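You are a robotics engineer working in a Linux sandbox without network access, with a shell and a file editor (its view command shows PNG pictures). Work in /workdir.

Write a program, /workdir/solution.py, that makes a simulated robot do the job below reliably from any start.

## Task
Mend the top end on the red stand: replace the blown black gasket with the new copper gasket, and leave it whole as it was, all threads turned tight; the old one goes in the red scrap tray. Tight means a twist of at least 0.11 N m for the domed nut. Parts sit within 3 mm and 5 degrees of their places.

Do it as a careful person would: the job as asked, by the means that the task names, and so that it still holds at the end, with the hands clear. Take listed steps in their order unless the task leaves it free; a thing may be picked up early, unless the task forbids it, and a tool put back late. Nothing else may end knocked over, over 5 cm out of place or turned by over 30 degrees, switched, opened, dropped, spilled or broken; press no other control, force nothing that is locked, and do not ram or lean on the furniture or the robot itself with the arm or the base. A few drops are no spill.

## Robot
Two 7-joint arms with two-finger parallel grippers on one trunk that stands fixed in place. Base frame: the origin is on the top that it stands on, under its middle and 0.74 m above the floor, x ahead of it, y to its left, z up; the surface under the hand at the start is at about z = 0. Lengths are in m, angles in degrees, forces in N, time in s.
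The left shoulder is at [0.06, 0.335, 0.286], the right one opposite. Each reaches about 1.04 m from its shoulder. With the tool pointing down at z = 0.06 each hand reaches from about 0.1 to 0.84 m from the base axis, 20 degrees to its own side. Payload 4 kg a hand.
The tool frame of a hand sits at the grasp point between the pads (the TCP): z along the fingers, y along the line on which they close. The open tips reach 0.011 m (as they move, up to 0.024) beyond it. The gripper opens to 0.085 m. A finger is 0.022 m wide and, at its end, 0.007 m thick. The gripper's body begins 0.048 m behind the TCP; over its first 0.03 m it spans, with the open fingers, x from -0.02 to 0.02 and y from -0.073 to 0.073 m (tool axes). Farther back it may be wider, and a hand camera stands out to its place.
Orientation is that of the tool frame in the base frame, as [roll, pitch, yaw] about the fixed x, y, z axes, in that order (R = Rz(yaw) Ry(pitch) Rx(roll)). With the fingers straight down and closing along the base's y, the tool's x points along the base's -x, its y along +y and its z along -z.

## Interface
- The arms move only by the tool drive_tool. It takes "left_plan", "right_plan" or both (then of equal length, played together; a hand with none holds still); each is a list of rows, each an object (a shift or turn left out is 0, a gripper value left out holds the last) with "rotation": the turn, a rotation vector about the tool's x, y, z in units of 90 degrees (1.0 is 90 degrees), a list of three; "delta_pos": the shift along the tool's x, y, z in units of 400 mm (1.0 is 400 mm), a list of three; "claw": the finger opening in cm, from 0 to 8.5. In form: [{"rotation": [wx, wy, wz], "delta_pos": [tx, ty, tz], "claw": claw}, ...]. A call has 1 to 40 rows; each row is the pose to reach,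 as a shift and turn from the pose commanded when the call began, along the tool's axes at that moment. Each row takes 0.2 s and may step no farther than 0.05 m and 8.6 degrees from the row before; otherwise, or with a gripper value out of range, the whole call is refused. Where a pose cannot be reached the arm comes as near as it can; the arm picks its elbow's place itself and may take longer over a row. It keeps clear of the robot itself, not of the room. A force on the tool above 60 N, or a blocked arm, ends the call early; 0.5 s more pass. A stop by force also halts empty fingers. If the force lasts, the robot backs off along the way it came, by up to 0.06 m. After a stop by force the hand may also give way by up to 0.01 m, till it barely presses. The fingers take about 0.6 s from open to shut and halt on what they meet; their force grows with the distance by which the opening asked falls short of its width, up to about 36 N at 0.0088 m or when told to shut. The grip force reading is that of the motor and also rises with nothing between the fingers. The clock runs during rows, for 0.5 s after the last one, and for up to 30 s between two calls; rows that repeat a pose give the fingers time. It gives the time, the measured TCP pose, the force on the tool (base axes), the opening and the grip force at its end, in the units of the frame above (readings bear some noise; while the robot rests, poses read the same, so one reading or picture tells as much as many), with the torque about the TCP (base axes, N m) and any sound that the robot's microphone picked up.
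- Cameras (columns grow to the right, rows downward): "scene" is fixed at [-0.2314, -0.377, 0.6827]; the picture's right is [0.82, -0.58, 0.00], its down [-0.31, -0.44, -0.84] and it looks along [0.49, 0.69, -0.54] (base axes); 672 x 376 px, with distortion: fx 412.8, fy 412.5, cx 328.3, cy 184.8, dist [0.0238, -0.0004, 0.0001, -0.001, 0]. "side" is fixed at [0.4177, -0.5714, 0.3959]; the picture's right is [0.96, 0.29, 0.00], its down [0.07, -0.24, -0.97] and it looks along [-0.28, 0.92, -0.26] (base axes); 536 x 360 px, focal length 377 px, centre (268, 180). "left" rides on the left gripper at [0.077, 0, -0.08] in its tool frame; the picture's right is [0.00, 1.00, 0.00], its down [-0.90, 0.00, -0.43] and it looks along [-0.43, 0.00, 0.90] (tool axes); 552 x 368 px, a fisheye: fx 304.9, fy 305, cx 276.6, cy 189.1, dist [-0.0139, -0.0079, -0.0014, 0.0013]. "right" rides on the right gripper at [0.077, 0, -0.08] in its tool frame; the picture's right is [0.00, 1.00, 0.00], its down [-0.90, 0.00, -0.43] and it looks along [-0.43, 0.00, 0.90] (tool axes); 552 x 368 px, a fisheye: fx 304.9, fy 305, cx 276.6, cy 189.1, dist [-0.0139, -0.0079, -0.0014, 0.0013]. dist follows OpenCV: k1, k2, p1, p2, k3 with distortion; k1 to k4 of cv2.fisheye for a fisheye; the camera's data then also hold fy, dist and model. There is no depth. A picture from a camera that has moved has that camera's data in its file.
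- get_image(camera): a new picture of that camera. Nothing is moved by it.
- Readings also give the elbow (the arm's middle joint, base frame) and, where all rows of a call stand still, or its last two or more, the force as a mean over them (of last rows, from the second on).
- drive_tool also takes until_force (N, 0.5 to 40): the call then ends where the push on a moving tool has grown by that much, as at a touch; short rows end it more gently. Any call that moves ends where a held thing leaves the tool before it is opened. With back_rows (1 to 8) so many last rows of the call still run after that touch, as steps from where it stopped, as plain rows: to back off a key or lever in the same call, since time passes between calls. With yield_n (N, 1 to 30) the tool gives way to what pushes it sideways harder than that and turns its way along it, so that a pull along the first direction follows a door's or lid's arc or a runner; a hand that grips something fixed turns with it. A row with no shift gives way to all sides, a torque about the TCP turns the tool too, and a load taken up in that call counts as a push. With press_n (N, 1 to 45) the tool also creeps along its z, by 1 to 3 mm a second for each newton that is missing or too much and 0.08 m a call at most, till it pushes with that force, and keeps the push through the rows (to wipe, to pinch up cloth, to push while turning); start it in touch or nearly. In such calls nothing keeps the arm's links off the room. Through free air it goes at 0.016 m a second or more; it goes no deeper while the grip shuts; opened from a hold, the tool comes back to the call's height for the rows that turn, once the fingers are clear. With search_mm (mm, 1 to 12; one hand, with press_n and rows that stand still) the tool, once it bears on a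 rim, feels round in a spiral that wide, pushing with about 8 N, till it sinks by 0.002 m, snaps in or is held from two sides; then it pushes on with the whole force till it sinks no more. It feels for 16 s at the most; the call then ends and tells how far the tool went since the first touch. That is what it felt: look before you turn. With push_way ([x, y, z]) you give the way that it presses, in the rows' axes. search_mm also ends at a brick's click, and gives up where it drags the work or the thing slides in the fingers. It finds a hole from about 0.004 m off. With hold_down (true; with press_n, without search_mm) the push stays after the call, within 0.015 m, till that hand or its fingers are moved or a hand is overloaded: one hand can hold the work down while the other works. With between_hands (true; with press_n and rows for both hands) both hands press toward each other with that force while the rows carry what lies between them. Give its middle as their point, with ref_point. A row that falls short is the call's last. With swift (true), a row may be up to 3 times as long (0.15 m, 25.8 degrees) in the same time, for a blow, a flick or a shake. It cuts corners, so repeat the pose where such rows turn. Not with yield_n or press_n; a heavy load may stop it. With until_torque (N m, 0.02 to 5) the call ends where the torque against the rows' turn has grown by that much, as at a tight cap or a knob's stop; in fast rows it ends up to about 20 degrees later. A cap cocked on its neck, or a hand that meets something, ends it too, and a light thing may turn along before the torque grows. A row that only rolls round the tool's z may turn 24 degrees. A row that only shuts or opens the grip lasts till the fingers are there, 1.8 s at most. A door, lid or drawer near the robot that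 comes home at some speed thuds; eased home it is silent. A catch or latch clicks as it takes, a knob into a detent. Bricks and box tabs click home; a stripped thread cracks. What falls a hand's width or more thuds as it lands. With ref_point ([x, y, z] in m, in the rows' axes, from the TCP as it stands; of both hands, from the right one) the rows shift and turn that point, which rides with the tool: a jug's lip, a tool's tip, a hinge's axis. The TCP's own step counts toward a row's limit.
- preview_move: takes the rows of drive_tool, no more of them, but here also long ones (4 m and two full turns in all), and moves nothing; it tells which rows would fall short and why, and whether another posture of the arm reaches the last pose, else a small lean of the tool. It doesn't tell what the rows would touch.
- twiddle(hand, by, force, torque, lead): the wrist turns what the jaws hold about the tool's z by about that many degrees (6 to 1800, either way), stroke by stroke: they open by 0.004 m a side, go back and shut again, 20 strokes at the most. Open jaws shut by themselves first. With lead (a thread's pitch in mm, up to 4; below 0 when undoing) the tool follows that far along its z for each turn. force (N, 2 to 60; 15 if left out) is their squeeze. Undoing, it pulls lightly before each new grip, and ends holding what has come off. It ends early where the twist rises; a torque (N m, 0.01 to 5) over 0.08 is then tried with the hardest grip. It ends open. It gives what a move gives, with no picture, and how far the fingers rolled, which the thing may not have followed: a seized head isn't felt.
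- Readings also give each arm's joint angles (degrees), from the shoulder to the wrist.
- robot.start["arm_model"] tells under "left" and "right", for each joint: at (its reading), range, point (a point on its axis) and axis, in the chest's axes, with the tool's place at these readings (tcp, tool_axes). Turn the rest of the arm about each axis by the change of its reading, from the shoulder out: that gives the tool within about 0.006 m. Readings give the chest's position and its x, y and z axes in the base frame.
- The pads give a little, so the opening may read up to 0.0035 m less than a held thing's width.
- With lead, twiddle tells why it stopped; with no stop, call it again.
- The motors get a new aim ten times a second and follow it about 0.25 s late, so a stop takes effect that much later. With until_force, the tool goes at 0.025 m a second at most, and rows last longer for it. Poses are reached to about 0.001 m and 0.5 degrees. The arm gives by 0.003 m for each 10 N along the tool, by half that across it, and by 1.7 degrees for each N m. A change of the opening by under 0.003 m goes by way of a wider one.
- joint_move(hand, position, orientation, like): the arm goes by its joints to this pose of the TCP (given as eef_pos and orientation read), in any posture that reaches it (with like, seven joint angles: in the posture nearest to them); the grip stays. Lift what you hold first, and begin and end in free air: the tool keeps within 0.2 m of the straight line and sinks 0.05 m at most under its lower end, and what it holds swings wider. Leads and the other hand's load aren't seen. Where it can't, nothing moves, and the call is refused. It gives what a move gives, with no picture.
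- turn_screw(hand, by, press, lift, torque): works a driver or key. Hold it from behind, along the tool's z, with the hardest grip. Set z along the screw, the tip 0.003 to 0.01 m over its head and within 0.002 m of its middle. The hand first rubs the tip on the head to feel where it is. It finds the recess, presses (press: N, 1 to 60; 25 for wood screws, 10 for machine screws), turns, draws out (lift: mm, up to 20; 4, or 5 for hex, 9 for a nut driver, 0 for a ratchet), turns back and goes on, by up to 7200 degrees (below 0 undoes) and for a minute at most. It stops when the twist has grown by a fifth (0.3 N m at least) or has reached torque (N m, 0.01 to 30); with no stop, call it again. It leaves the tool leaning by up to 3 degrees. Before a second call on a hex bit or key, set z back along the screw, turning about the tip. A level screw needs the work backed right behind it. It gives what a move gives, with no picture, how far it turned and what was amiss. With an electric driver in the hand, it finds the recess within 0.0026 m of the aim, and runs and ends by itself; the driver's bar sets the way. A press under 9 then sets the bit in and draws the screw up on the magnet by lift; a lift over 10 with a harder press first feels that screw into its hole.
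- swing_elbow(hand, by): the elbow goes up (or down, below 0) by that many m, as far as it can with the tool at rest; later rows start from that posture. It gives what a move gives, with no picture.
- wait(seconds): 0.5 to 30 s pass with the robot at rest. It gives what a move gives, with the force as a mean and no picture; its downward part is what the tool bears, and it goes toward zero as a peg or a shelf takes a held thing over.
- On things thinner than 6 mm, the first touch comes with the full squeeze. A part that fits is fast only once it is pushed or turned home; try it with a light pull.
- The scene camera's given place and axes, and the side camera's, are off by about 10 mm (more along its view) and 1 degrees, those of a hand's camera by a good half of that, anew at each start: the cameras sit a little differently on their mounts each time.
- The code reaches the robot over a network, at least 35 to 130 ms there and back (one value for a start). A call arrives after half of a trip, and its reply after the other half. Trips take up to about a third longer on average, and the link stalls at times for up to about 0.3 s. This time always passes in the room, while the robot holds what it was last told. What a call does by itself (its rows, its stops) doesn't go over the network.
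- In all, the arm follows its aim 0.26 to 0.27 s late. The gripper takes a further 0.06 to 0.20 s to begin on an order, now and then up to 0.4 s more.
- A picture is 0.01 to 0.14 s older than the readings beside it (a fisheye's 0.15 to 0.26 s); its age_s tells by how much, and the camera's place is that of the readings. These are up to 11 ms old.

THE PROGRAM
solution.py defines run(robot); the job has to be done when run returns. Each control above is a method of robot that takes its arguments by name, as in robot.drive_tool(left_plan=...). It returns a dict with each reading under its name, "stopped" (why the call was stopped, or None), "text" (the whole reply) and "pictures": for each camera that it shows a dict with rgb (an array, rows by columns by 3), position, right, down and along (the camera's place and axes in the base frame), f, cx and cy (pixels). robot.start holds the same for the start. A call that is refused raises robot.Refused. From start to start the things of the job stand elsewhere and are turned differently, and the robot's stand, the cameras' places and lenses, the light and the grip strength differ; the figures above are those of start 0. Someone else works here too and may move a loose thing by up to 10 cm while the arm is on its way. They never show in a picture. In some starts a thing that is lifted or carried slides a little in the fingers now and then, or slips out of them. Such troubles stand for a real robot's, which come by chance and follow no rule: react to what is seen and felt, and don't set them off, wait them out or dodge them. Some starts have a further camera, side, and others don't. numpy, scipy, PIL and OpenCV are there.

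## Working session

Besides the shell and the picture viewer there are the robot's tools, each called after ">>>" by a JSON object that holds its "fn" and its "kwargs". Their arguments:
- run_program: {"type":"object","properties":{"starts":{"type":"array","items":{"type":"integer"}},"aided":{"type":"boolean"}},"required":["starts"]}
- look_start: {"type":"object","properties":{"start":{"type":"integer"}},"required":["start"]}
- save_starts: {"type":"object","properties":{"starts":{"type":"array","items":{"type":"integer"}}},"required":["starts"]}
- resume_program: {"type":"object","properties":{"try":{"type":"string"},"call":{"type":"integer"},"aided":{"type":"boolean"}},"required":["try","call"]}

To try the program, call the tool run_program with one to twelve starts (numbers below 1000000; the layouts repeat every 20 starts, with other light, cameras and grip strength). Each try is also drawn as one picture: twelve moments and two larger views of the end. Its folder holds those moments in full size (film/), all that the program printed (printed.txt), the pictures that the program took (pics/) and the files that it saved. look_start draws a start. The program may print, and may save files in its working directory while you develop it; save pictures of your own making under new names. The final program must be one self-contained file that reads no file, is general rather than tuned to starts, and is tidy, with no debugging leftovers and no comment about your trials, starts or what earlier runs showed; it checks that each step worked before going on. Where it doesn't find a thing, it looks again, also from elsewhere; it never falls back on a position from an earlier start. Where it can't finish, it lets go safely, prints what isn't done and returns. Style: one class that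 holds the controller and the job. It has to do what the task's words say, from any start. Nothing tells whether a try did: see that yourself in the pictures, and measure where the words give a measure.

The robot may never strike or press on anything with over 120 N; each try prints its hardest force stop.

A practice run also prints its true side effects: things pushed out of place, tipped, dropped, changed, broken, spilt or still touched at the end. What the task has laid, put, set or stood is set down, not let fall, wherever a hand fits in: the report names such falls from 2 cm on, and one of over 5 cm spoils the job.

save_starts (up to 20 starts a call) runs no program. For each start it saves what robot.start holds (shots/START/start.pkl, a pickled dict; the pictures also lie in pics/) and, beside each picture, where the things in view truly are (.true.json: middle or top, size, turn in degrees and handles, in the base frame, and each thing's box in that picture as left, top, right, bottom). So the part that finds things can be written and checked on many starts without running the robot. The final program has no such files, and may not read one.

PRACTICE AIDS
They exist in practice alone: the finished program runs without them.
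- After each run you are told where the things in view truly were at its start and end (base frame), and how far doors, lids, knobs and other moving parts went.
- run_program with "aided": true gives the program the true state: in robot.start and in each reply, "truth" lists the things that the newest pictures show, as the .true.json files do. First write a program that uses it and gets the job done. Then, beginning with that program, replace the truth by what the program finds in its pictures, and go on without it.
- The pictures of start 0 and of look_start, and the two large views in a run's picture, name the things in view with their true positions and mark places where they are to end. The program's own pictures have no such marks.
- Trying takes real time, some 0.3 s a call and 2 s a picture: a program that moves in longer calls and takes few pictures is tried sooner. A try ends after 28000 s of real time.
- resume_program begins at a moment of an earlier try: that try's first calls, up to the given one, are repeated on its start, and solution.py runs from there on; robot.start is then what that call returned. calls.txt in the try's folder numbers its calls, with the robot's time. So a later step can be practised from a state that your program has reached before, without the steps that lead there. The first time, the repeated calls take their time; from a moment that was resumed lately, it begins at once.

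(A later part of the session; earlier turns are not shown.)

```bash
cd /workdir/dev; sed -n 1,450p job.py
```

```text
"""Changes the head gasket of the top end on the red stand, with the right hand and its camera.

The four domed nuts come off and are stood on the bench. The head is lifted by its valve springs,
with camshaft and rocker carrier riding on it. The gaskets are changed by their tabs, and all goes
back in reverse. Parts are found by drawing their outlines onto the edges in the pictures.

A pose is (place, axes). The hand is told by place, heading (where its camera points, in degrees
and not wrapped, so that it also tells the wrist's winding) and lean (back from the camera's side).
"""
import itertools
import re

import cv2
import numpy as np
from scipy import ndimage
from scipy.optimize import least_squares
from scipy.spatial.transform import Rotation


def turn(axis, degrees):
    return Rotation.from_euler(axis, degrees, degrees=True).as_matrix()


def wrap(angle, period=360):
    return (angle + period / 2) % period - period / 2


def bearing(vector):
    return np.degrees(np.arctan2(vector[1], vector[0]))


def up(z):
    return np.array([0.0, 0.0, z])


def level(place, z=0.0):
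    return np.array([place[0], place[1], z])


def apart(one, other):
    """Distance as seen from above."""
    return np.linalg.norm((one - other)[..., :2], axis=-1)


def raised(pose, z):
    return pose[0] + up(z), pose[1]


def tilt(pose):
    return np.degrees(np.arccos(min(pose[1][2, 2], 1.0)))


def tool_axes(heading, lean=0.0):
    return turn('z', heading) @ np.diag([1.0, -1.0, -1.0]) @ turn('y', lean)


def pinching(place, heading, lean):
    """The hand's pose that has its fingertips over the place and its TCP at the place's height."""
    return place - PINCH * level(tool_axes(heading, lean)[:, 2]), heading, lean


def tip_reach(opening):
    """How far the fingertips stand out beyond the TCP."""
    return np.sqrt(0.058 ** 2 - (max(opening - 0.012, 0) / 2) ** 2) - 0.0339


def creases(image, faint):
    """The edges in a picture, as doubled angles whose length nears 1 where the step is well over `faint`."""
    doubled = ((np.gradient(image, axis=1) + 1j * np.gradient(image, axis=0)) ** 2).sum(2)
    field = doubled / (np.abs(doubled) + faint ** 2)
    return np.dstack([field.real, field.imag]).astype(np.float32)


def draw_nut(axes, sight):
    """A nut with these axes as seen along the z of `sight`, 0.5 mm a pixel and lit from above."""
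    across = np.arange(-28, 29, dtype=np.float32) / 2
    u, v, w = np.meshgrid(across, across, np.arange(-13, 13, 0.2, dtype=np.float32), sparse=True)
    x, y, z = (a * u + b * v + c * w for a, b, c in np.float32(axes.T @ sight))
    radius, flats = np.hypot(x, y), np.maximum(np.abs(x), 0.5 * np.abs(x) + 0.866 * np.abs(y))
    solid = (z < -7.5) & (radius < 8.5) | (z < 2.2) & (flats < 7) | (np.hypot(radius, z - 3.2) < 5.8)
    solid &= (z > -9) & ((radius > 3.6) | (z > 1))
    depth = cv2.GaussianBlur(np.where(solid.any(2), 0.2 * solid.argmax(2), 16), (0, 0), 0.6)
    normals = np.dstack([*np.gradient(depth, 0.5)[::-1], -np.ones_like(depth)])
    light = np.maximum(normals @ sight[2] / np.linalg.norm(normals, axis=2), 0) * solid.any(2)
    return cv2.GaussianBlur(light, (0, 0), 1)[..., None]


# Outlines are rows of (point, tangent) in mm, about the middle of the four studs,
# with the gasket's tab toward -y and z up from the part's foot.

def edge(x0, y0, x1, y1, z):
    length = np.hypot(x1 - x0, y1 - y0)
    count = max(int(length / 1.5), 2)
    u = (np.arange(count) + 0.5) / count
    return np.c_[x0 + (x1 - x0) * u, y0 + (y1 - y0) * u,
                 np.tile([z, (x1 - x0) / length, (y1 - y0) / length, 0], (count, 1))]


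def arc(x, y, radius, z, first=0, last=360):
    count = max(int(np.radians(last - first) * radius / 1.2), 3)
    a = np.radians(first + (last - first) * (np.arange(count) + 0.5) / count)
    return np.c_[x + radius * np.cos(a), y + radius * np.sin(a), np.full(count, z),
                 -np.sin(a), np.cos(a), np.zeros(count)]


def mirrored(*lines):
    return np.vstack(lines + tuple(line * [-1, 1, 1, 1, -1, 1] for line in lines))


def plate(x, y0, y1, r, z, gap=0):
    """A rectangle with round corners, left open for `gap` to each side of the middle of its low end."""
    return mirrored(edge(gap, y0, x - r, y0, z), arc(x - r, y0 + r, r, z, 270, 360),
                    edge(x, y0 + r, x, y1 - r, z), arc(x - r, y1 - r, r, z, 0, 90), edge(x - r, y1, 0, y1, z))


def part(name, lines, solids, floors, swatch=((0, 0, 0),), tint=lambda red, blue, light: True):
    """A part's edges, the boxes that it fills, the heights it may stand at, and where it shows which colour."""
    rows = np.vstack(lines)
    return {'name': name, 'points': rows[:, :3] / 1000, 'tangents': rows[:, 3:], 'floors': floors,
            'solids': np.reshape(solids, (-1, 2, 3)) / 1000, 'swatch': np.array(swatch) / 1000, 'tint': tint}


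STAND_BOLTS = [(x, y, 8) for x in (-48, 48) for y in (-56, 64)]
STUDS = [(24, -29), (-24, 29), (24, 29), (-24, -29)]
TAB_LINES = mirrored(edge(11, -69, 11, -42, 2), edge(0, -72.6, 8, -72.6, 2))
GASKET_LINES = [plate(36, -40, 52, 9, 2, gap=12), TAB_LINES, plate(22.5, 38, 46.6, 1, 2), arc(0, 0, 19.9, 2),
                *(arc(x, y, 4.8, 2) for x, y in STUDS)]
GASKET_SOLIDS = [[(-36, -40, 0), (36, 52, 1)], [(-11, -73, 0), (11, -40, 1)]]
GASKET_SWATCH = [(0, 31, 2), (30, -16, 2), (29, 0, 2), (-32, -36, 2),
                 *((side * x, y, 2) for x, y in ((30, 14), (12, -31), (31, 43), (13, 28)) for side in (-1, 1))]
GASKET_RIM = np.array([(x, 49.2, 0) for x in range(-20, 21, 5)]) / 1000
DARK = 0.95    # between black gasket and bare metal, as a share of the picture's middle brightness
HEAD_LINES = np.vstack([
    plate(45.9, -50, 57, 14, 36.5), plate(11.7, -7, 7, 1, 86.5),
    mirrored(edge(0, 47, 22.7, 47, 40), edge(22.7, 39, 22.7, 47, 40), edge(0, 38, 26, 38, 76),
             edge(0, -38, 26, -38, 76), edge(32.8, 15, 32.8, 31, 76), edge(32.8, -31, 32.8, -15, 76),
             arc(33, 0, 13.7, 76, 95, 150), arc(33, 0, 13.7, 76, 210, 265))])
HEAD_SOLIDS = np.array([[(-44, -48, 0), (44, 55, 33)], [(-31, -37, 33), (31, 37, 75)], [(-11, -6.5, 75), (11, 6.5, 86)],
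                        [(-28, -4, 75), (28, 4, 82)], [(-19, 39, 33), (19, 45, 73)]])
CYLINDER_SOLIDS = [[(-45, -49, 12), (45, 56, 94)], *([(x - 4.5, y - 4.5, 99), (x + 4.5, y + 4.5, 185)] for x, y in STUDS)]
ENGINE_BULK = np.array([[(-50, -54, 12), (50, 61, 195)]]) / 1000

ENGINE = part('top end', [HEAD_LINES + [0, 0, 97, 0, 0, 0], TAB_LINES + [0, 0, 96, 0, 0, 0], plate(58, -66, 74, 1, 8),
                          *(arc(x, y, 7, z) for x, y, z in STAND_BOLTS)],
              [*HEAD_SOLIDS + [0, 0, 97], *CYLINDER_SOLIDS, *([(x - 9, y - 9, 174), (x + 9, y + 9, 191)] for x, y in STUDS)], [0])
HEAD = part('head', [HEAD_LINES, *(arc(x, y, 5, 76) for x, y in STUDS)], HEAD_SOLIDS, [0])
OLD_GASKET = part('old gasket', GASKET_LINES, GASKET_SOLIDS, [0.002, 0.02], GASKET_SWATCH,
                  lambda red, blue, light: np.mean((blue > 0.82) & (red < 1.3) & (light < DARK)) > 0.45)
NEW_GASKET = part('new gasket', GASKET_LINES + [arc(0, 0, 23, 2)], GASKET_SOLIDS, [0.02, 0.002], GASKET_SWATCH,
                  lambda red, blue, light: np.mean((blue < 0.82) & (red > 1.05)) > 0.1)    # most of it may glare
TRAY = part('scrap tray', [plate(62.3, -84.6, 84.6, 9, 23)], [], [0],
            [(x, y, 4) for x in (-50, 50) for y in (-60, 0, 60)], lambda red, blue, light: np.median(red) > 1.8)

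# Heights over the bench, and the sizes that the fingers meet (m).
GASKET_SEAT, HEAD_SEAT, NUT_SEAT, THREAD_START, STUD_TOP, TRAY_FLOOR = 0.096, 0.097, 0.173, 0.181, 0.185, 0.004
TRAVEL_HEIGHT, RISE_HEIGHT, HIGH_REACH, WRIST_RANGE = 0.24, 0.15, 0.675, 152
PITCH = 0.00125
PINCH = 0.0175    # how far beyond the TCP the pads meet a small thing
NUT_WIDTH, NUT_GRIP, NUT_OPEN = 0.014, 0.0275, 0.023
NUT_POSTURES = [turn('z', yaw) for yaw in range(0, 60, 15)] + [turn('z', yaw) @ turn('y', 98) for yaw in range(0, 360, 15)]
HEAD_WIDTH, HEAD_GRIP, HEAD_OPEN = 0.065, np.array([0, 0.002, 0.0595]), 0.078
TAB_WIDTH, TAB_GRIP, TAB_OPEN = 0.0215, np.array([0, -0.065, 0.001]), 0.036
TORQUE_AIM, TORQUE_ENOUGH = 0.2, 0.135
ATTEMPTS = 5

# The robot's own footprint; the hand as discs (ahead, aside, height, radius) about its fingertips;
# and what a load and the fingers round it need of the bench, as discs (ahead, aside, radius).
RIGHT_BASE, LEFT_BASE = np.array([0.06, -0.33, 0]), np.array([0.06, 0.33, 0])
HAND_ROOM = [*((0, 0, height, 0.05) for height in (0.1, 0.17, 0.24, 0.31)), *((0, y, 0.065, 0.024) for y in (-0.05, 0.05)),
             *((0.08, y, 0.1, 0.025) for y in (-0.033, 0, 0.033))]
NUT_ROOM = {'discs': [(0, 0, 0.016), (0, -0.015, 0.014), (0, 0.015, 0.014)], 'height': NUT_GRIP, 'radius': 0.016}
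HEAD_ROOM = {'discs': [(x, y, 0.023) for x in (-0.03, 0, 0.033) for y in (-0.024, 0, 0.024)],
             'height': HEAD_GRIP[2], 'radius': 0.062}
ALL_ROUND = np.arange(-180, 180, 15)
CELL = 0.003


class TopEndRepair:
    def __init__(self, robot):
        self.robot = robot
        self.reading = robot.start
        self.adopt_measured_pose()
        self.mount = np.zeros(6)    # how far the hand camera sits off its given place and axes
        self.poses = {}             # where each part was last known to be
        self.held = None            # the part in the hand, with its pose in the tool's frame
        self.engine = self.gasket_seat = self.bench = None
        self.overviews = []         # pictures of the bench as it was at first
        self.taken = {}             # places on the bench that are in use, as (middle, radius)
        self.nuts = []

    # ---------------------------------------------------------------- moving

    def tool(self):
        return (np.array(self.reading['right_eef_pos']),
                Rotation.from_euler('xyz', self.reading['right_orientation'], degrees=True).as_matrix())

    def fingertips(self):
        place, axes = self.tool()
        return place + PINCH * axes[:, 2]

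    def opening(self):
        return self.reading['right_opening']

    def holds(self, width):
        return abs(self.opening() - width) < 0.003

    def adopt_measured_pose(self):
        self.aim = self.place, axes = self.tool()
        wound = self.reading['right_joint angles'][6] + bearing(self.place - RIGHT_BASE)
        self.heading = wound + wrap(bearing(axes[:, 1]) + 90 - wound)
        self.lean = round(np.degrees(np.arcsin(axes[2, 0])) / 3) * 3

    def here(self):
        return self.place, self.heading, self.lean

    @staticmethod
    def line(start, end, step=0.045, opening=None):
        """Waypoints (place, heading, lean, opening) from start to end, easing into the last."""
        length = np.linalg.norm(end[0] - start[0])
        most = 23.5 if start[2] == end[2] == 0 and length < min(0.004, 3e-5 * abs(end[1] - start[1])) else 8.3
        count = int(np.ceil(max(length / step, np.hypot(end[1] - start[1], end[2] - start[2]) / most, 1e-6)))
        shares = [i / count for i in range(1, count)]
        shares += [1 - rest / length for rest in (0.012, 0.004, 0.001) if rest < 0.6 * length / count] + [1]
        return [(*(a + (b - a) * share for a, b in zip(start, end)), opening) for share in shares]

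    def rows(self, way):
        rows, turning = [], np.zeros(3)
        for place, heading, lean, opening in way:
            short = Rotation.from_matrix(self.aim[1].T @ tool_axes(heading, lean)).as_rotvec(degrees=True)
            long = short * (1 - 360 / max(np.linalg.norm(short), 1e-9))
            turning = min(short, long, key=lambda other: np.linalg.norm(other - turning))
            rows.append({'delta_pos': (self.aim[1].T @ (place - self.aim[0]) / 0.4).tolist(),
                         'rotation': (turning / 90).tolist()})
            if opening is not None:
                rows[-1]['claw'] = 100 * opening
        return rows

    def drive(self, way, **options):
        """Plays the waypoints. False if a touch, a twist or a lost load ended them early."""
        for first in range(0, len(way), 40):
            start, rows = self.place, way[first:first + 40]
            self.reading = self.robot.drive_tool(right_plan=self.rows(rows), **options)
            self.place, self.heading, self.lean, _ = rows[-1]
            self.aim = self.place, tool_axes(self.heading, self.lean)
            stopped = self.reading['stopped']
            if stopped and 'until_force' in options and 'measured' not in stopped:
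                along = (self.place - start) / np.linalg.norm(self.place - start)
                self.place = start + along * ((self.tool()[0] - start) @ along)
                self.aim = self.place, self.aim[1]
            elif stopped or 'press_n' in options:
                self.adopt_measured_pose()
            if stopped and not options and 'left the tool' not in stopped:
                raise RuntimeError(stopped)
            if stopped:
                return False
        return True

    def move(self, place, heading=None, lean=None, step=0.045, **options):
        end = place, self.heading if heading is None else heading, self.lean if lean is None else lean
        return self.drive(self.line(self.here(), end, step), **options)

    def feel(self, place, force):
        """Moves gently toward the place. True if something stopped the hand on the way."""
        return not self.move(place, step=0.004, until_force=force)

    def grip(self, opening):
        self.drive([(*self.here(), opening)] * 2)

    def settle(self):
        """Trims the aim in free air until the hand reads where it was told to be."""
        for _ in range(2):
            place, axes = self.tool()
            shift, twist = place - self.place, Rotation.from_matrix(axes @ self.aim[1].T).as_rotvec()
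            if np.linalg.norm(shift) > 0.008:
                raise RuntimeError('the arm fell short of its aim')
            if np.abs(shift).max() < 0.0006 and np.linalg.norm(twist) < 0.007:
                return
            self.aim = self.aim[0] + 0.7 * shift, Rotation.from_rotvec(0.7 * twist).as_matrix() @ self.aim[1]
            self.drive([(*self.here(), None)])

    def reach(self, way):
        """How many of the waypoints the arm can reach, one after the other."""
        short = self.robot.preview_move(right_plan=self.rows(way)).get('right hand would fall short')
        return int(re.search(r'\d+', short).group()) - 1 if short else len(way)

    def way_up(self, pose, height):
        """Corners from the pose up to the height. On the way a hand far out draws in, and one leaning for a nut rights itself."""
        place, heading, lean = pose
        upright = lean if self.held or 0 <= lean <= 20 else 0
        stretch = max(apart(place, RIGHT_BASE) / HIGH_REACH, 1)
        top = level(RIGHT_BASE + (place - RIGHT_BASE) / stretch, max(place[2], height)), heading, upright
        if upright == lean and stretch == 1:
            return [pose, top]
        return [pose, (level(place, max(place[2], RISE_HEIGHT)), heading, lean), top]

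    def route(self, place, heading, lean):
        """The corners of a way to the pose: straight up, across above everything, and straight down.

        Close to either shoulder the hand does its turning farther out. None if there is no way."""
        there = place, heading, lean
        if apart(place, self.place) < 0.008 and abs(heading - self.heading) + abs(lean - self.lean) < 8:
            return [self.here(), there] if self.reach([(*there, None)]) else None
        height = max(TRAVEL_HEIGHT + (0.022 if self.held and self.held[0] is HEAD else 0), place[2])
        rise, fall = self.way_up(self.here(), height), self.way_up(there, height)[::-1]
        hub = (self.place + place) / 2
        for base, least in ((RIGHT_BASE, 0.42), (LEFT_BASE, 0.24)):
            hub = level(base + (hub - base) * max(least / apart(hub, base), 1), height)
        facing = bearing(hub - RIGHT_BASE)
        turning = [(hub, np.clip(pose[1], facing - WRIST_RANGE, facing + WRIST_RANGE), pose[2]) for pose in (rise[-1], fall[0])]
        choices = [rise + fall, rise + turning + fall]
        if min(apart(self.place, RIGHT_BASE), apart(place, RIGHT_BASE)) < 0.36 and abs(heading - self.heading) > 60:
            choices.reverse()
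        for corners in choices:
            way = [(*(a + (b - a) * share for a, b in zip(one, other)), None) for one, other in zip(corners, corners[1:])
                   for share in np.linspace(0, 1, min(40 // (len(corners) - 1), 6) + 1)[1:]]
            if self.reach(way) == len(way):
                return corners
        return None

    def travel(self, place, heading, lean=0, opening=None, exact=True):
        """False if the load was lost on the way."""
        corners = self.route(place, heading, lean)
        if not corners:
            raise RuntimeError('there is no way for the arm')
        way = [(*self.here(), None)]
        for start, end in zip(corners, corners[1:]):
            rising = end[0][2] > start[0][2] and end is not corners[-1]
            way += self.line(start, end, 0.025 if self.held else 0.045, None if rising else opening)
        if not self.drive(way):
            return False
        if exact:
            self.settle()
        return True

    def first_reachable(self, hand_poses):
        """The first (place, heading, lean) that the arm can travel to, with its heading wound to suit the wrist."""
        for place, heading, lean in hand_poses:
            facing = bearing(place - RIGHT_BASE)
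            hand = place, facing + wrap(heading - facing), lean
            if self.route(*hand):
                return hand
        return None

    def hand_for(self, pose):
        """The hand's place, heading and lean that bring the held part to the pose."""
        _, offset, relative = self.held
        axes = pose[1] @ relative.T
        heading = self.heading + wrap(bearing(axes[:, 1]) + 90 - self.heading)
        lean = np.degrees(np.arcsin(axes[2, 0]))
        return pose[0] - tool_axes(heading, lean) @ offset, heading, lean

    def held_pose(self):
        (place, axes), (_, offset, relative) = self.tool(), self.held
        return place + axes @ offset, axes @ relative

    def note_held(self, model, pose):
        place, axes = self.tool()
        self.held = model, (pose[0] - place) @ axes, axes.T @ pose[1]

    def release(self):
        if self.held:
            self.poses[self.held[0]['name']], self.held = self.held_pose(), None
        self.grip(min(max(self.opening() + 0.014, 0.026), 0.08))

    def put_down(self):
        """Lowers whatever is in the fingers until it rests, lets go and lifts the hand clear."""
        if self.opening() > 0.003 and self.reading['right_grasp_force'] > 5:
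            self.feel(level(self.place, 0.015), 8 if self.opening() > 0.04 else 3)
        self.release()
        self.move(self.place + up(0.05))

    def untwist(self):
        """Goes back to the arm's usual posture if the shoulder has swung round or the elbow or wrist has turned over."""
        angles = self.reading['right_joint angles']
        if not self.held and (abs(angles[0] - bearing(self.place - RIGHT_BASE)) > 75 or angles[3] < 8 or angles[5] < 0):
            self.move(level(self.place, 0.42))
            self.reading = self.robot.joint_move(hand='right', position=[0.36, -0.03, 0.42], orientation=[180, 0, 90],
                                                 like=[45, 15, 0, 70, 0, 95, 45])
            self.adopt_measured_pose()

    def stow_left_arm(self, shoulder):
        """Folds the left arm out to its side, its shoulder turned by the given angle."""
        angles = [shoulder, -10, shoulder + 75, 80, 10, 100, -150]
        model = self.robot.start['arm_model']['left']
        place, axes = np.array(model['tcp']), np.array(model['tool_axes']).T
        for angle, at, point, axis in reversed(list(zip(angles, model['at'], model['point'], model['axis']))):
            rotation = Rotation.from_rotvec(np.array(axis) * (angle - at), degrees=True).as_matrix()
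            place, axes = point + rotation @ (place - point), rotation @ axes
        self.reading = self.robot.joint_move(
            hand='left', position=(place + self.robot.start['chest position']).tolist(),
            orientation=Rotation.from_matrix(axes).as_euler('xyz', degrees=True).tolist(), like=angles)

    # ---------------------------------------------------------------- seeing

    def look(self):
        picture = self.robot.get_image(camera='right')['pictures']['right']
        image = cv2.GaussianBlur(np.asarray(picture['rgb'], np.float32), (0, 0), 0.6)
        half, tip = self.opening() / 2 - 0.0015, tip_reach(self.opening()) + 0.002
        finger = np.array([[(-0.013, half, -0.03), (0.013, half + 0.018, tip)],
                           [(-0.019, half, -0.07), (0.019, half + 0.05, tip - 0.04)]])
        screens = {'fingers': (self.tool(), np.vstack([finger, finger * [1, -1, 1]]))}
        if self.engine:
            screens[ENGINE['name']] = self.engine, np.array(CYLINDER_SOLIDS) / 1000
        if self.held:
            screens[self.held[0]['name']] = self.held_pose(), self.held[0]['solids']
        axes = np.array([picture['right'], picture['down'], picture['along']], float).T
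        return {'image': image / max(np.median(image.max(2)), 1), 'position': np.array(picture['position'], float),
                'axes': Rotation.from_matrix(axes).as_matrix(), 'focal': np.array([picture['f'], picture['fy']]),
                'centre': np.array([picture['cx'], picture['cy']]), 'dist': list(picture['dist']), 'screens': screens,
                'hand': self.here()}

    def look_from(self, hand_poses):
        """A picture from the first of the poses that the arm can reach; None if it reaches none."""
        self.untwist()
        hand = self.first_reachable(hand_poses)
        if hand:
            self.travel(*hand, opening=None if self.held else 0.085, exact=False)
        return hand and self.look()

    def look_around(self, place):
        """Yields pictures of the place from above, each from another side or from higher up."""
        heading = self.heading
        for height, side in itertools.product((0.3, 0.4), (0, 180, 90, -90)):
            offsets = [(0, 0.55 * height, 0), (0, -0.55 * height, 0)] if self.held else [(0.03, 0, 0)]
            spots = [level(place, height) + turn('z', heading + side) @ offset for offset in offsets]
            view = self.look_from((spot, heading + side, 0) for spot in sorted(spots, key=lambda spot: -spot[0]))
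            if view:
                yield view

    def camera(self, view, mount=None):
        mount = self.mount if mount is None else mount
        return view['position'] + view['axes'] @ mount[:3], view['axes'] @ Rotation.from_rotvec(mount[3:]).as_matrix()

    def project(self, view, points, mount=None):
        place, axes = self.camera(view, mount)
        local = (points - place) @ axes
        radial = np.maximum(np.hypot(local[..., 0], local[..., 1]), 1e-9)
        angle = np.arctan2(radial, local[..., 2])
        bent = angle * np.polyval([*view['dist'][::-1], 1], np.minimum(angle, 1.4) ** 2)
        return local[..., :2] * (bent / radial)[..., None] * view['focal'] + view['centre']

    def visible(self, view, points, **screens):
        """Which points lie in the picture with no box between them and the camera."""
        pixels = self.project(view, points)
        seen = (pixels > 4).all(-1) & (pixels < np.array(view['image'].shape[1::-1]) - 5).all(-1)
        for (place, axes), boxes in {**view['screens'], **screens}.values():
            local = (points - place) @ axes
            way = (self.camera(view)[0] - place) @ axes - local + 1e-9
            for low, high in boxes:
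                cuts = (low - local) / way, (high - local) / way
```

```bash
cd /workdir/dev; sed -n 450,900p job.py
```

```text
                cuts = (low - local) / way, (high - local) / way
                enter, leave = np.minimum(*cuts).max(-1), np.maximum(*cuts).min(-1)
                seen &= (enter > leave) | (leave < 0.005) | (enter > 1)
        return seen

    @staticmethod
    def sample(view, pixels):
        x, y = np.moveaxis(pixels.astype(np.float32), -1, 0)
        return cv2.remap(view['image'], x, y, cv2.INTER_CUBIC, borderMode=cv2.BORDER_REPLICATE)

    def from_above(self, view, middle, grid, **screens):
        """The picture laid onto the level plane through `middle` (rows along y), and where it is valid."""
        points = middle + np.stack(np.broadcast_arrays(grid, grid[:, None], 0), axis=-1)
        return self.sample(view, self.project(view, points)), self.visible(view, points, **screens)

    def outline(self, view, model, pose):
        """Which of the model's points show, their pixels, and the directions across its edges there."""
        points = pose[0] + model['points'] @ pose[1].T
        seen = self.visible(view, points, **{model['name']: (pose, model['solids'])})
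        pixels = self.project(view, points[seen])
        along = self.project(view, points[seen] + 1e-4 * model['tangents'][seen] @ pose[1].T) - pixels
        return seen, pixels, along[:, ::-1] * [1, -1] / np.linalg.norm(along, axis=1)[:, None]

    def agreement(self, view, model, pose):
        """From 0 to 1: how well the picture shows this part, in its own colour, at this pose."""
        seen, pixels, normals = self.outline(view, model, pose)
        if seen.mean() < 0.2:
            return 0.0
        swatch = pose[0] + model['swatch'] @ pose[1].T
        swatch = swatch[self.visible(view, swatch, **{model['name']: (pose, [])})]
        if len(swatch) and not (self.held and self.held[0] is model):
            red, green, blue = np.maximum(self.sample(view, self.project(view, swatch)[None])[0].T, 1e-3)
            if not model['tint'](red / green, blue / green, green):
                return 0.0
        across, along = (((self.sample(view, (pixels + way)[None]) - self.sample(view, (pixels - way)[None])) ** 2).sum(2)
                         for way in (normals, normals[:, ::-1] * [1, -1]))
        return float(np.mean((across - along) / (across + along + 0.06 ** 2)))

    def match_edges(self, view, model, pose, span):
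        """For each point of the model that shows: the strongest edge near it, within `span` metres."""
        seen, pixels, normals = self.outline(view, model, pose)
        if seen.sum() < 8:
            return None
        distances = np.linalg.norm(pose[0] + model['points'][seen] @ pose[1].T - self.camera(view)[0], axis=1)
        width = np.clip(span * view['focal'][0] / distances, 1.2, 30)
        steps = np.arange(-int(4 * width.max()) - 2, int(4 * width.max()) + 3) / 2
        profiles = self.sample(view, pixels[:, None] + steps[:, None] * normals[:, None])
        slopes = 2 * np.linalg.norm(np.gradient(ndimage.uniform_filter1d(profiles, 3, axis=0), axis=1), axis=2)
        peaks = (slopes[:, 1:-1] >= slopes[:, :-2]) & (slopes[:, 1:-1] > slopes[:, 2:])
        merit = peaks * np.sqrt(slopes[:, 1:-1]) * np.exp(-0.5 * (steps[1:-1] / width[:, None]) ** 2)
        best = merit.argmax(1) + 1
        before, at, after = (slopes[np.arange(len(best)), best + i] for i in (-1, 0, 1))
        offsets = steps[best] + 0.25 * np.clip((before - after) / np.minimum(before - 2 * at + after, -1e-9), -1, 1)
        return view, seen, pixels + offsets[:, None] * normals, normals, np.clip(at / 0.06 - 0.15, 0, 1) * (merit.max(1) > 0)

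    def adjust(self, matches, model, pose, free, tolerance):
        """Moves the pose onto the matched edges. `free` names its freedoms; a 'C' also frees the camera's mount."""
        matches = [match for match in matches if match]
        if not matches:
            return pose
        free = np.array([letter in free for letter in 'xyzXYZCCCCCC'])
        scale = np.repeat([1e-3, 1e-2, 1e-3, 3e-3], 3)
        weights = np.concatenate([match[4] for match in matches])

        def unpack(x):
            change = np.zeros(12)
            change[free] = x * scale[free]
            return (pose[0] + change[:3], pose[1] @ Rotation.from_rotvec(change[3:6]).as_matrix()), self.mount + change[6:]

        def misses(x):
            (place, axes), mount = unpack(x)
            points = place + model['points'] @ axes.T
            across = [((self.project(view, points[seen], mount) - pixels) * normals).sum(1)
                      for view, seen, pixels, normals, _ in matches]
            return np.r_[np.concatenate(across) * weights, 0.1 * x]

        pose, self.mount = unpack(least_squares(misses, np.zeros(free.sum()), loss='cauchy', f_scale=tolerance, max_nfev=15).x)
        return pose

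    def fit(self, views, model, pose, free='xyZ', spans=(0.003, 0.0015, 0.0008, 0.0005)):
        for span in spans:
            matches = [self.match_edges(view, model, pose, span) for view in views]
            pose = self.adjust(matches, model, pose, free, max(span * 600, 0.4))
        return pose

    def search(self, view, model, middle, radius, yaws=np.arange(-180, 180, 7.5), cell=0.002):
        """Yields the upright poses near `middle` at which the model's edges agree best with the picture."""
        size, count = int(np.linalg.norm(model['points'][:, :2], axis=1).max() / cell) + 2, int(radius / cell)
        grid = np.arange(-count - size, count + size + 1) * cell
        scores = np.zeros((len(yaws), 2 * count + 1, 2 * count + 1), np.float32)
        for z in np.unique(model['points'][:, 2]):
            image, valid = self.from_above(view, middle + up(z), grid)
            field = cv2.GaussianBlur(creases(image, 0.04) * valid[..., None], (0, 0), 0.8)
            layer = model['points'][:, 2] == z
            for score, yaw in zip(scores, yaws):
                spots = np.rint((model['points'][layer] @ turn('z', yaw).T)[:, :2] / cell).astype(int) + size
                tangents = model['tangents'][layer] @ turn('z', yaw).T
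                doubled = -(tangents[:, 0] + 1j * tangents[:, 1]) ** 2
                stamp = np.zeros((2 * size + 1, 2 * size + 1, 2), np.float32)
                np.add.at(stamp, (spots[:, 1], spots[:, 0]), np.c_[doubled.real, doubled.imag])
                score += cv2.matchTemplate(field, stamp, cv2.TM_CCORR)
        for _ in range(3):
            index, row, column = np.unravel_index(scores.argmax(), scores.shape)
            yield middle + np.array([column - count, row - count, 0]) * cell, turn('z', yaws[index])
            scores[:, max(row - 10, 0):row + 11, max(column - 10, 0):column + 11] = 0

    def best_fit(self, view, model, guesses, free):
        """The pose that the picture bears out, starting from the guesses; None if it bears out none."""
        best, least = None, 0.5
        for guess in guesses:
            pose = self.fit([view], model, guess, free)
            agreement = self.agreement(view, model, pose)
            if agreement > least:
                best, least = pose, agreement
            if agreement > (0.9 if model is TRAY else 0.65):
                break
        return best

    def spot(self, view, model, near, radius):
        """The part's pose in this picture: on the studs, if it was near them, or else on the bench."""
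        pose = None
        if model is TRAY:
            known = [self.poses[TRAY['name']]] if TRAY['name'] in self.poses else []
            return self.best_fit(view, TRAY, itertools.chain(known, self.search(view, TRAY, level(near), 0.33)), 'xyZ')
        if apart(near, self.engine[0]) < 0.07:
            seat = raised(self.engine, HEAD_SEAT if model is HEAD else GASKET_SEAT)
            hanging = ((seat[0] + up(z), seat[1] @ turn('x', angle)) for z in np.arange(0, 0.095, 0.01)
                       for angle in ((0,) if model is HEAD else (0, 10, -10, 20, -20, 30, -30)))
            pose = self.best_fit(view, model, [seat], 'xyzZ') or self.best_fit(view, model, hanging, 'xyzXYZ')
        for floor in model['floors']:
            free = 'xyzXYZ' if floor < 0.01 and model is not HEAD else 'xyzZ'
            pose = pose or self.best_fit(view, model, self.search(view, model, level(near, floor), radius), free)
        return pose

    def find(self, model, *views):
        """Finds a part in the given pictures or, failing that, in new ones taken round its last place."""
        near = self.poses.get(model['name'], self.engine)[0]
        for view in itertools.chain(views, self.look_around(near)):
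            pose = self.spot(view, model, near, 0.03) or self.spot(view, model, near, 0.33)
            if pose:
                self.poses[model['name']] = pose
                return pose
        raise RuntimeError(f'the {model["name"]} is nowhere to be seen')

    def see_held(self):
        """Measures how the part sits in the fingers now. False if it is not there."""
        model, (place, axes), pivot = self.held[0], self.held_pose(), self.fingertips()
        guesses = ((pivot + axes @ turn('x', angle) @ (axes.T @ (place - pivot) + shift), axes @ turn('x', angle))
                   for angle in (0, -6, 6, -12, 12, -20, 20, -30)
                   for shift in ((0, 0, 0), (0, 0, -0.005), (0, 0.005, 0), (0, -0.005, 0)))
        pose = self.opening() > 0.003 and self.best_fit(self.look(), model, guesses, 'xyzXZ')
        if pose:
            self.note_held(model, pose)
        return bool(pose)

    def see_nut(self, view, near, least, others=()):
        """The pose of a nut that stands or lies within about 14 mm of the place; None if there is none."""
        place, camera = self.camera(view)
        along = near + up(0.008) - place
        sight = np.array([np.cross(camera[:, 1], along), np.cross(along, np.cross(camera[:, 1], along)), along]).T
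        sight /= np.linalg.norm(sight, axis=0)
        grid = np.arange(-56, 57) * 0.0005
        rays = along + grid[:, None] * sight[:, 0] + grid[:, None, None] * sight[:, 1]
        image = np.log(np.maximum(self.sample(view, self.project(view, place + rays)), 0) + 0.1)
        field = cv2.GaussianBlur(creases(image, 0.08), (0, 0), 1.3)
        disc = np.float32(np.hypot(*np.mgrid[-28:29, -28:29]) < 27)
        strength = np.sqrt(cv2.matchTemplate((field ** 2).sum(2), disc, cv2.TM_CCORR) + 15)
        places = (place + rays * (near[2] + 0.0085 - place[2]) / rays[..., 2:])[28:-28, 28:-28]
        bolts = self.engine[0] + np.array(STAND_BOLTS) / 1000 @ self.engine[1].T
        allowed = np.all([apart(places, other) > 0.008 for other in (*bolts, *others)], axis=0)
        best = None
        for axes in NUT_POSTURES:
            stamp = cv2.GaussianBlur(creases(draw_nut(axes, sight), 0.09), (0, 0), 1.3) * disc[..., None]
            score = allowed * cv2.matchTemplate(field, stamp / np.linalg.norm(stamp), cv2.TM_CCORR) / strength + 0.04 * axes[2, 2]
            if score.max() > least:
                best, least = (level(places.reshape(-1, 3)[score.argmax()], near[2]), axes), score.max()
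        return best

    def changes(self, pairs, floor, least):
        """Places at that height where something of a nut's size differs within the pairs of pictures, plainest first."""
        grid = np.arange(-330, 331) * 0.001 if floor == 0 else np.arange(-90, 91) * 0.001
        middle, bulk = level(self.engine[0], floor), (self.engine, ENGINE_BULK if floor == 0 else [])
        total, count = np.zeros((len(grid), len(grid))), 1
        for pair in pairs:
            (now, valid), (then, also) = (self.from_above(view, middle + up(0.007), grid, bulk=bulk) for view in pair)
            now, then = (np.log(np.maximum(image, 0) + 0.1) for image in (now, then))
            now -= cv2.GaussianBlur(now - then, (0, 0), 12)
            differing = np.maximum(now - cv2.dilate(then, None), cv2.erode(then, None) - now).max(2)
            differing = np.clip(differing / 0.1 - 0.3, 0, 1) * (valid & also)
            total += np.maximum(cv2.GaussianBlur(differing, (0, 0), 5) - 1.5 * cv2.GaussianBlur(differing, (0, 0), 14), 0)
            count += valid & also
        plainness = total / count
        peaks = np.argwhere((plainness == ndimage.maximum_filter(plainness, 21)) & (plainness > least))
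        return [middle + (grid[column], grid[row], 0) for row, column in sorted(peaks, key=lambda peak: -plainness[tuple(peak)])]

    # ---------------------------------------------------------------- room on the bench

    def map_bench(self, views):
        """Maps how far each spot is from anything on the bench ('ground') and from what is so big that it may be tall ('air')."""
        grid = np.arange(-110, 111) * CELL
        points = self.engine[0] + np.stack(np.broadcast_arrays(grid, grid[:, None], 0), axis=-1)
        layers = [self.from_above(view, self.engine[0], grid, bulk=(self.engine, ENGINE_BULK)) for view in views]
        mosaic = np.ma.median(np.ma.array([np.log(np.maximum(image, 0.02)) for image, _ in layers],
                                          mask=[np.dstack([~valid] * 3) for _, valid in layers]), axis=0)
        known, mosaic = ~np.ma.getmaskarray(mosaic)[..., 0], mosaic.filled(0)
        hue = ndimage.uniform_filter(mosaic[..., ::2] - mosaic[..., 1:2], (2, 2, 1))
        local = np.abs((points - self.engine[0]) @ self.engine[1] - [0, 0.004, 0])[..., :2]
        off_stand = (local - [0.058, 0.07]).max(-1)
        robot = np.min([apart(points, base) for base in (up(0), LEFT_BASE, RIGHT_BASE)], axis=0) < 0.08
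        free = np.zeros_like(known)
        for bare, tolerance in (((off_stand > 0.008) & (off_stand < 0.022), 0.22),
                                (apart(points, np.array([0.06, 0.15, 0])) < 0.03, 0.07)):
            if (bare & known).any():
                alike = known & (np.linalg.norm(hue - np.median(hue[bare & known], axis=0), axis=2) < tolerance)
                alike &= ndimage.morphological_gradient(mosaic[..., 1], 3) < 0.3
                labels, _ = ndimage.label(ndimage.binary_opening(alike & ~robot, iterations=3))
                free |= np.isin(labels, labels[bare]) & (labels > 0)
        free = ndimage.binary_closing(free, iterations=2) & (off_stand > 0)
        tray = self.poses[TRAY['name']]
        low = free | (np.abs((points - tray[0]) @ tray[1])[..., :2] < [0.066, 0.088]).all(-1)
        wide = ndimage.distance_transform_edt(np.pad(~low, 12, constant_values=True)) * CELL > 0.066
        tall = ndimage.distance_transform_edt(~wide)[12:-12, 12:-12] * CELL < 0.033
        tall |= robot | ((local - [0.047, 0.055]).max(-1) < 0)
        self.bench = {'points': points, 'ground': ndimage.distance_transform_edt(free) * CELL,
                      'air': ndimage.distance_transform_edt(~tall) * CELL}

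    def clearance(self, kind, points):
        return ndimage.map_coordinates(self.bench[kind], (points - self.bench['points'][0, 0])[:, 1::-1].T / CELL, order=1)

    def air_room(self, places, heading, lean=0):
        """How much room the hand has to spare from tall things when its fingertips are at these places."""
        return np.min([self.clearance('air', places + tool_axes(heading, lean) @ (ahead, aside, -height)) - radius
                       for ahead, aside, height, radius in HAND_ROOM], axis=0)

    def ground_room(self, places, heading, need):
        """How much room a load and the fingers have to spare on the bench at these places."""
        spare = []
        for ahead, aside, radius in need['discs']:
            points = places + turn('z', heading) @ (ahead, aside, 0)
            spare.append(self.clearance('ground', points) - radius)
            spare += [apart(points, middle) - size - radius for middle, size in self.taken.values()]
        return np.min(spare, axis=0)

    def choose_spot(self, near, need, headings, lean=0):
        """A free place near the given one to set something down, as the hand's pose there.

        The hand must also have room there when upright, and for any (turn, lean) that the need names under 'next'."""
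        ways = list(dict.fromkeys([(0, lean), (0, 0), *need.get('next', ())]))
        places = self.bench['points']
        places = places[(self.bench['ground'] > 0.015) & (np.abs(apart(places, RIGHT_BASE) - 0.475) < 0.195)]
        merits = np.min([[np.minimum(self.air_room(places, heading + turned, leaning), self.ground_room(places, heading + turned, need))
                          for heading in headings] for turned, leaning in ways], axis=0)
        merits = np.where(merits > 0, np.minimum(merits, 0.012) - 0.04 * apart(places, near), -np.inf)
        for _ in range(60):
            which, best = np.unravel_index(merits.argmax(), merits.shape)
            if merits[which, best] == -np.inf:
                break
            hands = [self.first_reachable([pinching(level(places[best], need['height']), headings[which] + turned, leaning)])
                     for turned, leaning in ways]
            if all(hands):
                return hands[0]
            merits[np.ix_(np.abs(wrap(np.subtract(headings, headings[which]))) < 20, apart(places, places[best]) < 0.03)] = -np.inf
        raise RuntimeError('there is no free place on the bench')

    def set_down(self, name, near, need, headings, lean, force):
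        """Stands the load on a free place and lets go. False if it was lost before that."""
        width = self.opening()
        self.taken.pop(name, None)
        for attempt in range(ATTEMPTS):
            place, heading, _ = self.choose_spot(near, need, headings, lean)
            if not self.travel(place + up(0.03), heading, lean):
                return False
            self.feel(place - up(0.012), force)
            if not self.holds(width):
                return False
            if self.place[2] < place[2] + 0.011:
                self.taken[name] = level(self.fingertips()), need['radius']
                self.release()
                return True
            self.taken[name, attempt] = level(self.fingertips()), need['radius']
        raise RuntimeError('every place that looked free is in use')

    # ---------------------------------------------------------------- surveying

    def survey(self):
        try:
            self.stow_left_arm(25)
        except self.robot.Refused:
            self.travel(np.array([0.4, -0.2, 0.42]), self.heading, exact=False)
            self.stow_left_arm(25)
        for x, y, heading in ((0.25, 0.08, 180), (0.33, 0.08, 0), (0.35, -0.15, 90), (0.35, 0.2, 0), (0.55, 0, 0)):
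            view = self.look_from([(np.array([x, y, 0.42]), heading, 0)])
            if view and self.measure_engine(view):
                return
        raise RuntimeError('the top end is nowhere to be seen')

    def measure_engine(self, overview):
        """Finds the top end, then looks at it from all sides, which also shows how the camera is mounted."""
        yaws = np.array([-4, 0, 4])
        guesses = [next(self.search(overview, ENGINE, place, 0.016, bearing(axes[:, 0]) + side + yaws))
                   for place, axes in self.search(overview, ENGINE, level(self.place), 0.26) for side in (0, 180)]
        merits = [self.agreement(overview, ENGINE, self.fit([overview], ENGINE, guess, 'xyzZ')) for guess in guesses]
        if max(merits) < 0.35:
            return False
        pose = guesses[np.argmax(merits)]
        studs = [pose[0] + pose[1] @ (x / 1000, y / 1000, 0) for x, y in STUDS]
        nearest = min(studs, key=lambda stud: apart(stud, LEFT_BASE))
        self.stow_left_arm(float(np.clip(-bearing(nearest - LEFT_BASE), 15, 60)))
        views = [overview]
        for heading, ahead, height in ((180, -0.01, 0.3), (90, -0.01, 0.3), (0, -0.01, 0.3), (0, 0.08, 0.34), (-90, -0.01, 0.3)):
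            view = self.look_from((level(pose[0], height) + turn('z', heading + off) @ (ahead, 0, 0), heading + off, 0)
                                  for off in (0, 25, -25))
            views += [view] if view else []
        matches = []
        for view in views:
            own = next(self.search(view, ENGINE, pose[0], 0.026, bearing(pose[1][:, 0]) + yaws, 0.0015))
            matches.append(self.match_edges(view, ENGINE, self.fit([view], ENGINE, own, 'xyzZ'), 0.0006))
        for tolerance in (10, 2):
            pose = self.adjust(matches, ENGINE, pose, 'xyZC', tolerance)
        pose = self.fit(views, ENGINE, pose, 'xyZC', (0.0012, 0.0008, 0.0005, 0.0005))
        if len(views) < 4 or np.mean([self.agreement(view, ENGINE, pose) for view in views]) < 0.5:
            self.mount = np.zeros(6)
            return False
        self.engine, self.gasket_seat, self.overviews = pose, raised(pose, GASKET_SEAT), views
        self.poses.update({HEAD['name']: raised(pose, HEAD_SEAT), OLD_GASKET['name']: self.gasket_seat})
        self.nuts = [{'name': f'nut {number}', 'stud': pose[0] + pose[1] @ (x / 1000, y / 1000, 0)}
                     for number, (x, y) in enumerate(STUDS, 1)]
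        self.find(TRAY, *views)
        self.map_bench(views)
        gasket = self.poses['rest'] = self.find(NEW_GASKET, *views)
        self.taken['tab'] = gasket[0] + gasket[1] @ TAB_GRIP, 0.055
        self.taken[HEAD['name']] = self.choose_spot(pose[0], HEAD_ROOM, self.head_headings(pose))[0], HEAD_ROOM['radius']
        return True

    # ---------------------------------------------------------------- nuts

    def measure_stroke(self, nut):
        """Finds the headings between which the hand can turn over a stud: whole flats, starting square on."""
        self.untwist()
        stud, facing = nut['stud'], bearing(nut['stud'] - RIGHT_BASE)
        outward = max(bearing(stud - LEFT_BASE), -60)
        hand = self.first_reachable((level(stud, 0.225), outward + off, 0) for off in (0, 30, -30, 60, 120))
        if not hand:
            raise RuntimeError(f'{nut["name"]} is out of reach')
        self.travel(*hand, opening=None if self.holds(NUT_WIDTH) else NUT_OPEN)
        ends = []
        for side in (-1, 1):
            headings = np.r_[np.arange(self.heading, facing + side * WRIST_RANGE, side * 8)[:39], facing + side * WRIST_RANGE]
            count = self.reach([(level(stud, NUT_SEAT + NUT_GRIP), heading, 0, None) for heading in headings])
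            ends.append(headings[max(count - 1, 0)])
        stroke = (ends[1] - ends[0]) // 60 * 60
        if stroke < 60:
            raise RuntimeError(f'there is no room to turn {nut["name"]}')
        low = ends[0] + (bearing(self.engine[1][:, 1]) - ends[0]) % 60
        nut['low'] = low if low + stroke <= ends[1] else (ends[0] + ends[1] - stroke) / 2
        nut['high'] = nut['low'] + stroke

    def regrip(self, place, heading):
        """Waypoints that open the fingers, roll to the heading and shut them on the nut again."""
        return [(*self.here(), NUT_OPEN), (self.place, self.heading, 0, None),
                *self.line((self.place, self.heading, 0), (place, heading, 0)), (place, heading, 0, 0.0)]

    def comes_off(self, nut):
        """Pulls lightly on the gripped nut. True if it follows the hand past the end of the thread."""
        self.feel(level(nut['stud'], THREAD_START + NUT_GRIP + 0.009), 5)
        return self.holds(NUT_WIDTH) and self.tool()[0][2] > THREAD_START + NUT_GRIP + 0.005

    def unscrew(self, nut, height):
        """Turns the nut up its stud from that height, stroke by stroke, until it is off or the fingers find none."""
        stroke = nut['high'] - nut['low']
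        for turned in np.arange(0, 3300, stroke):
            place = level(nut['stud'], min(height + PITCH * turned / 360, THREAD_START) + NUT_GRIP)
            end = place + up(PITCH * stroke / 360 + 0.0012)
            self.drive(self.regrip(place, nut['low']) + self.line((place, nut['low'], 0), (end, nut['high'], 0))
                       + [(end, nut['high'], 0, None)])
            nearly_off = height + PITCH * (turned + stroke) / 360 > THREAD_START - 0.0018
            if not self.holds(NUT_WIDTH) or nearly_off and self.comes_off(nut):
                return
        raise RuntimeError(f'{nut["name"]} does not come off')

    def take_from_stud(self, nut, height):
        """Unscrews the nut that stands at that height on its stud. False if there is none."""
        self.measure_stroke(nut)
        self.move(self.place, nut['low'])
        if not self.feel(level(nut['stud'], height + NUT_GRIP), 8):
            self.unscrew(nut, height)
        return self.holds(NUT_WIDTH)

    def stand_nut(self, nut, need=NUT_ROOM, lean=0):
        """Sets the held nut down on its stud's side of the engine. True if it is seen upright there."""
        outward = self.engine[0] + 4 * (nut['stud'] - self.engine[0])
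        parked = self.opening() > 0.011 and self.set_down(nut['name'], outward, need, ALL_ROUND, lean, 2.5)
        nut.update(place=level(self.fingertips()), heading=self.heading)
        return parked and self.still_stands(nut)

    def park_nut(self, nut):
        nut.update(place=level(self.fingertips()), centred=True)
        if not (self.holds(NUT_WIDTH) and self.stand_nut(nut)):
            self.recover_nut(nut, [])

    def still_stands(self, nut):
        """Hovers over the place where the nut was left. True if it is seen upright there."""
        self.untwist()
        hand = self.first_reachable([(level(nut['place'], 0.08), nut['heading'], 0)])
        pose = hand and self.travel(*hand, opening=0.03) and self.see_nut(self.look(), nut['place'], 0.33)
        if pose and not (nut['centred'] and apart(pose[0], nut['place']) < 0.003):
            nut.update(place=pose[0], centred=False)
        return bool(pose) and tilt(pose) < 45

    def take_off_nuts(self):
        for nut in self.nuts:
            if not self.take_from_stud(nut, NUT_SEAT):
                raise RuntimeError(f'the fingers get no hold of {nut["name"]}')
            self.park_nut(nut)

    def nut_room(self, place, heading, lean):
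        """What room the hand and the open fingers have to spare for taking a nut here, on the bench or on the engine."""
        corners = place + np.array([(x, y, 0) for x in (-0.011, 0, 0.011) for y in (-0.021, 0.021)]) @ turn('z', heading).T
        if place[2] == 0:
            hand, fingers = self.air_room(place[None], heading, lean)[0], self.clearance('ground', corners)
        else:
            hand, fingers = 1 if lean == 0 else -1, np.min([apart(corners, nut['stud']) for nut in self.nuts], axis=0) - 0.011
        for nut in self.nuts:
            if nut['name'] in self.taken:
                fingers = np.minimum(fingers, apart(corners, nut['place']) - 0.009)
        return min(hand, 0.006), np.clip(fingers, 0, 0.006).mean()

    def nut_grasps(self, place, avoid):
        """The hand's poses that have room to take a nut at this place, the best first."""
        merits = {}
        for heading, lean in itertools.product(ALL_ROUND, (0, -20)):
            hand, fingers = self.nut_room(place, heading, lean)
            if hand > -0.002:
                merits[heading, lean] = (hand + 4 * fingers + 0.0001 * lean
                                         - 0.01 * sum(abs(wrap(heading - other, 180)) < 25 for other in avoid))
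        return (pinching(place + up(NUT_GRIP), *way) for way in sorted(merits, key=merits.get, reverse=True))

    def hover_over_nut(self, hand):
        """Comes down gently to look at a nut from over the grasp. False if something is in the way."""
        hover = hand[0] + up(0.052)
        self.travel(level(hover, max(hover[2] + 0.01, RISE_HEIGHT)), *hand[1:], opening=0.03)
        return not self.feel(hover, 5)

    def suspects(self, last):
        """Yields places where a nut may be: its last place, if any, then where the engine's top or the bench has changed.

        The bench has also changed where the gaskets went and came from; those places come last."""
        yield from last
        gaskets = np.array([self.poses[name][0] for name in (OLD_GASKET['name'], 'rest')])
        for least in (0.13, 0.08):
            pairs = [(self.look_from([before['hand']]), before) for before in self.overviews]
```

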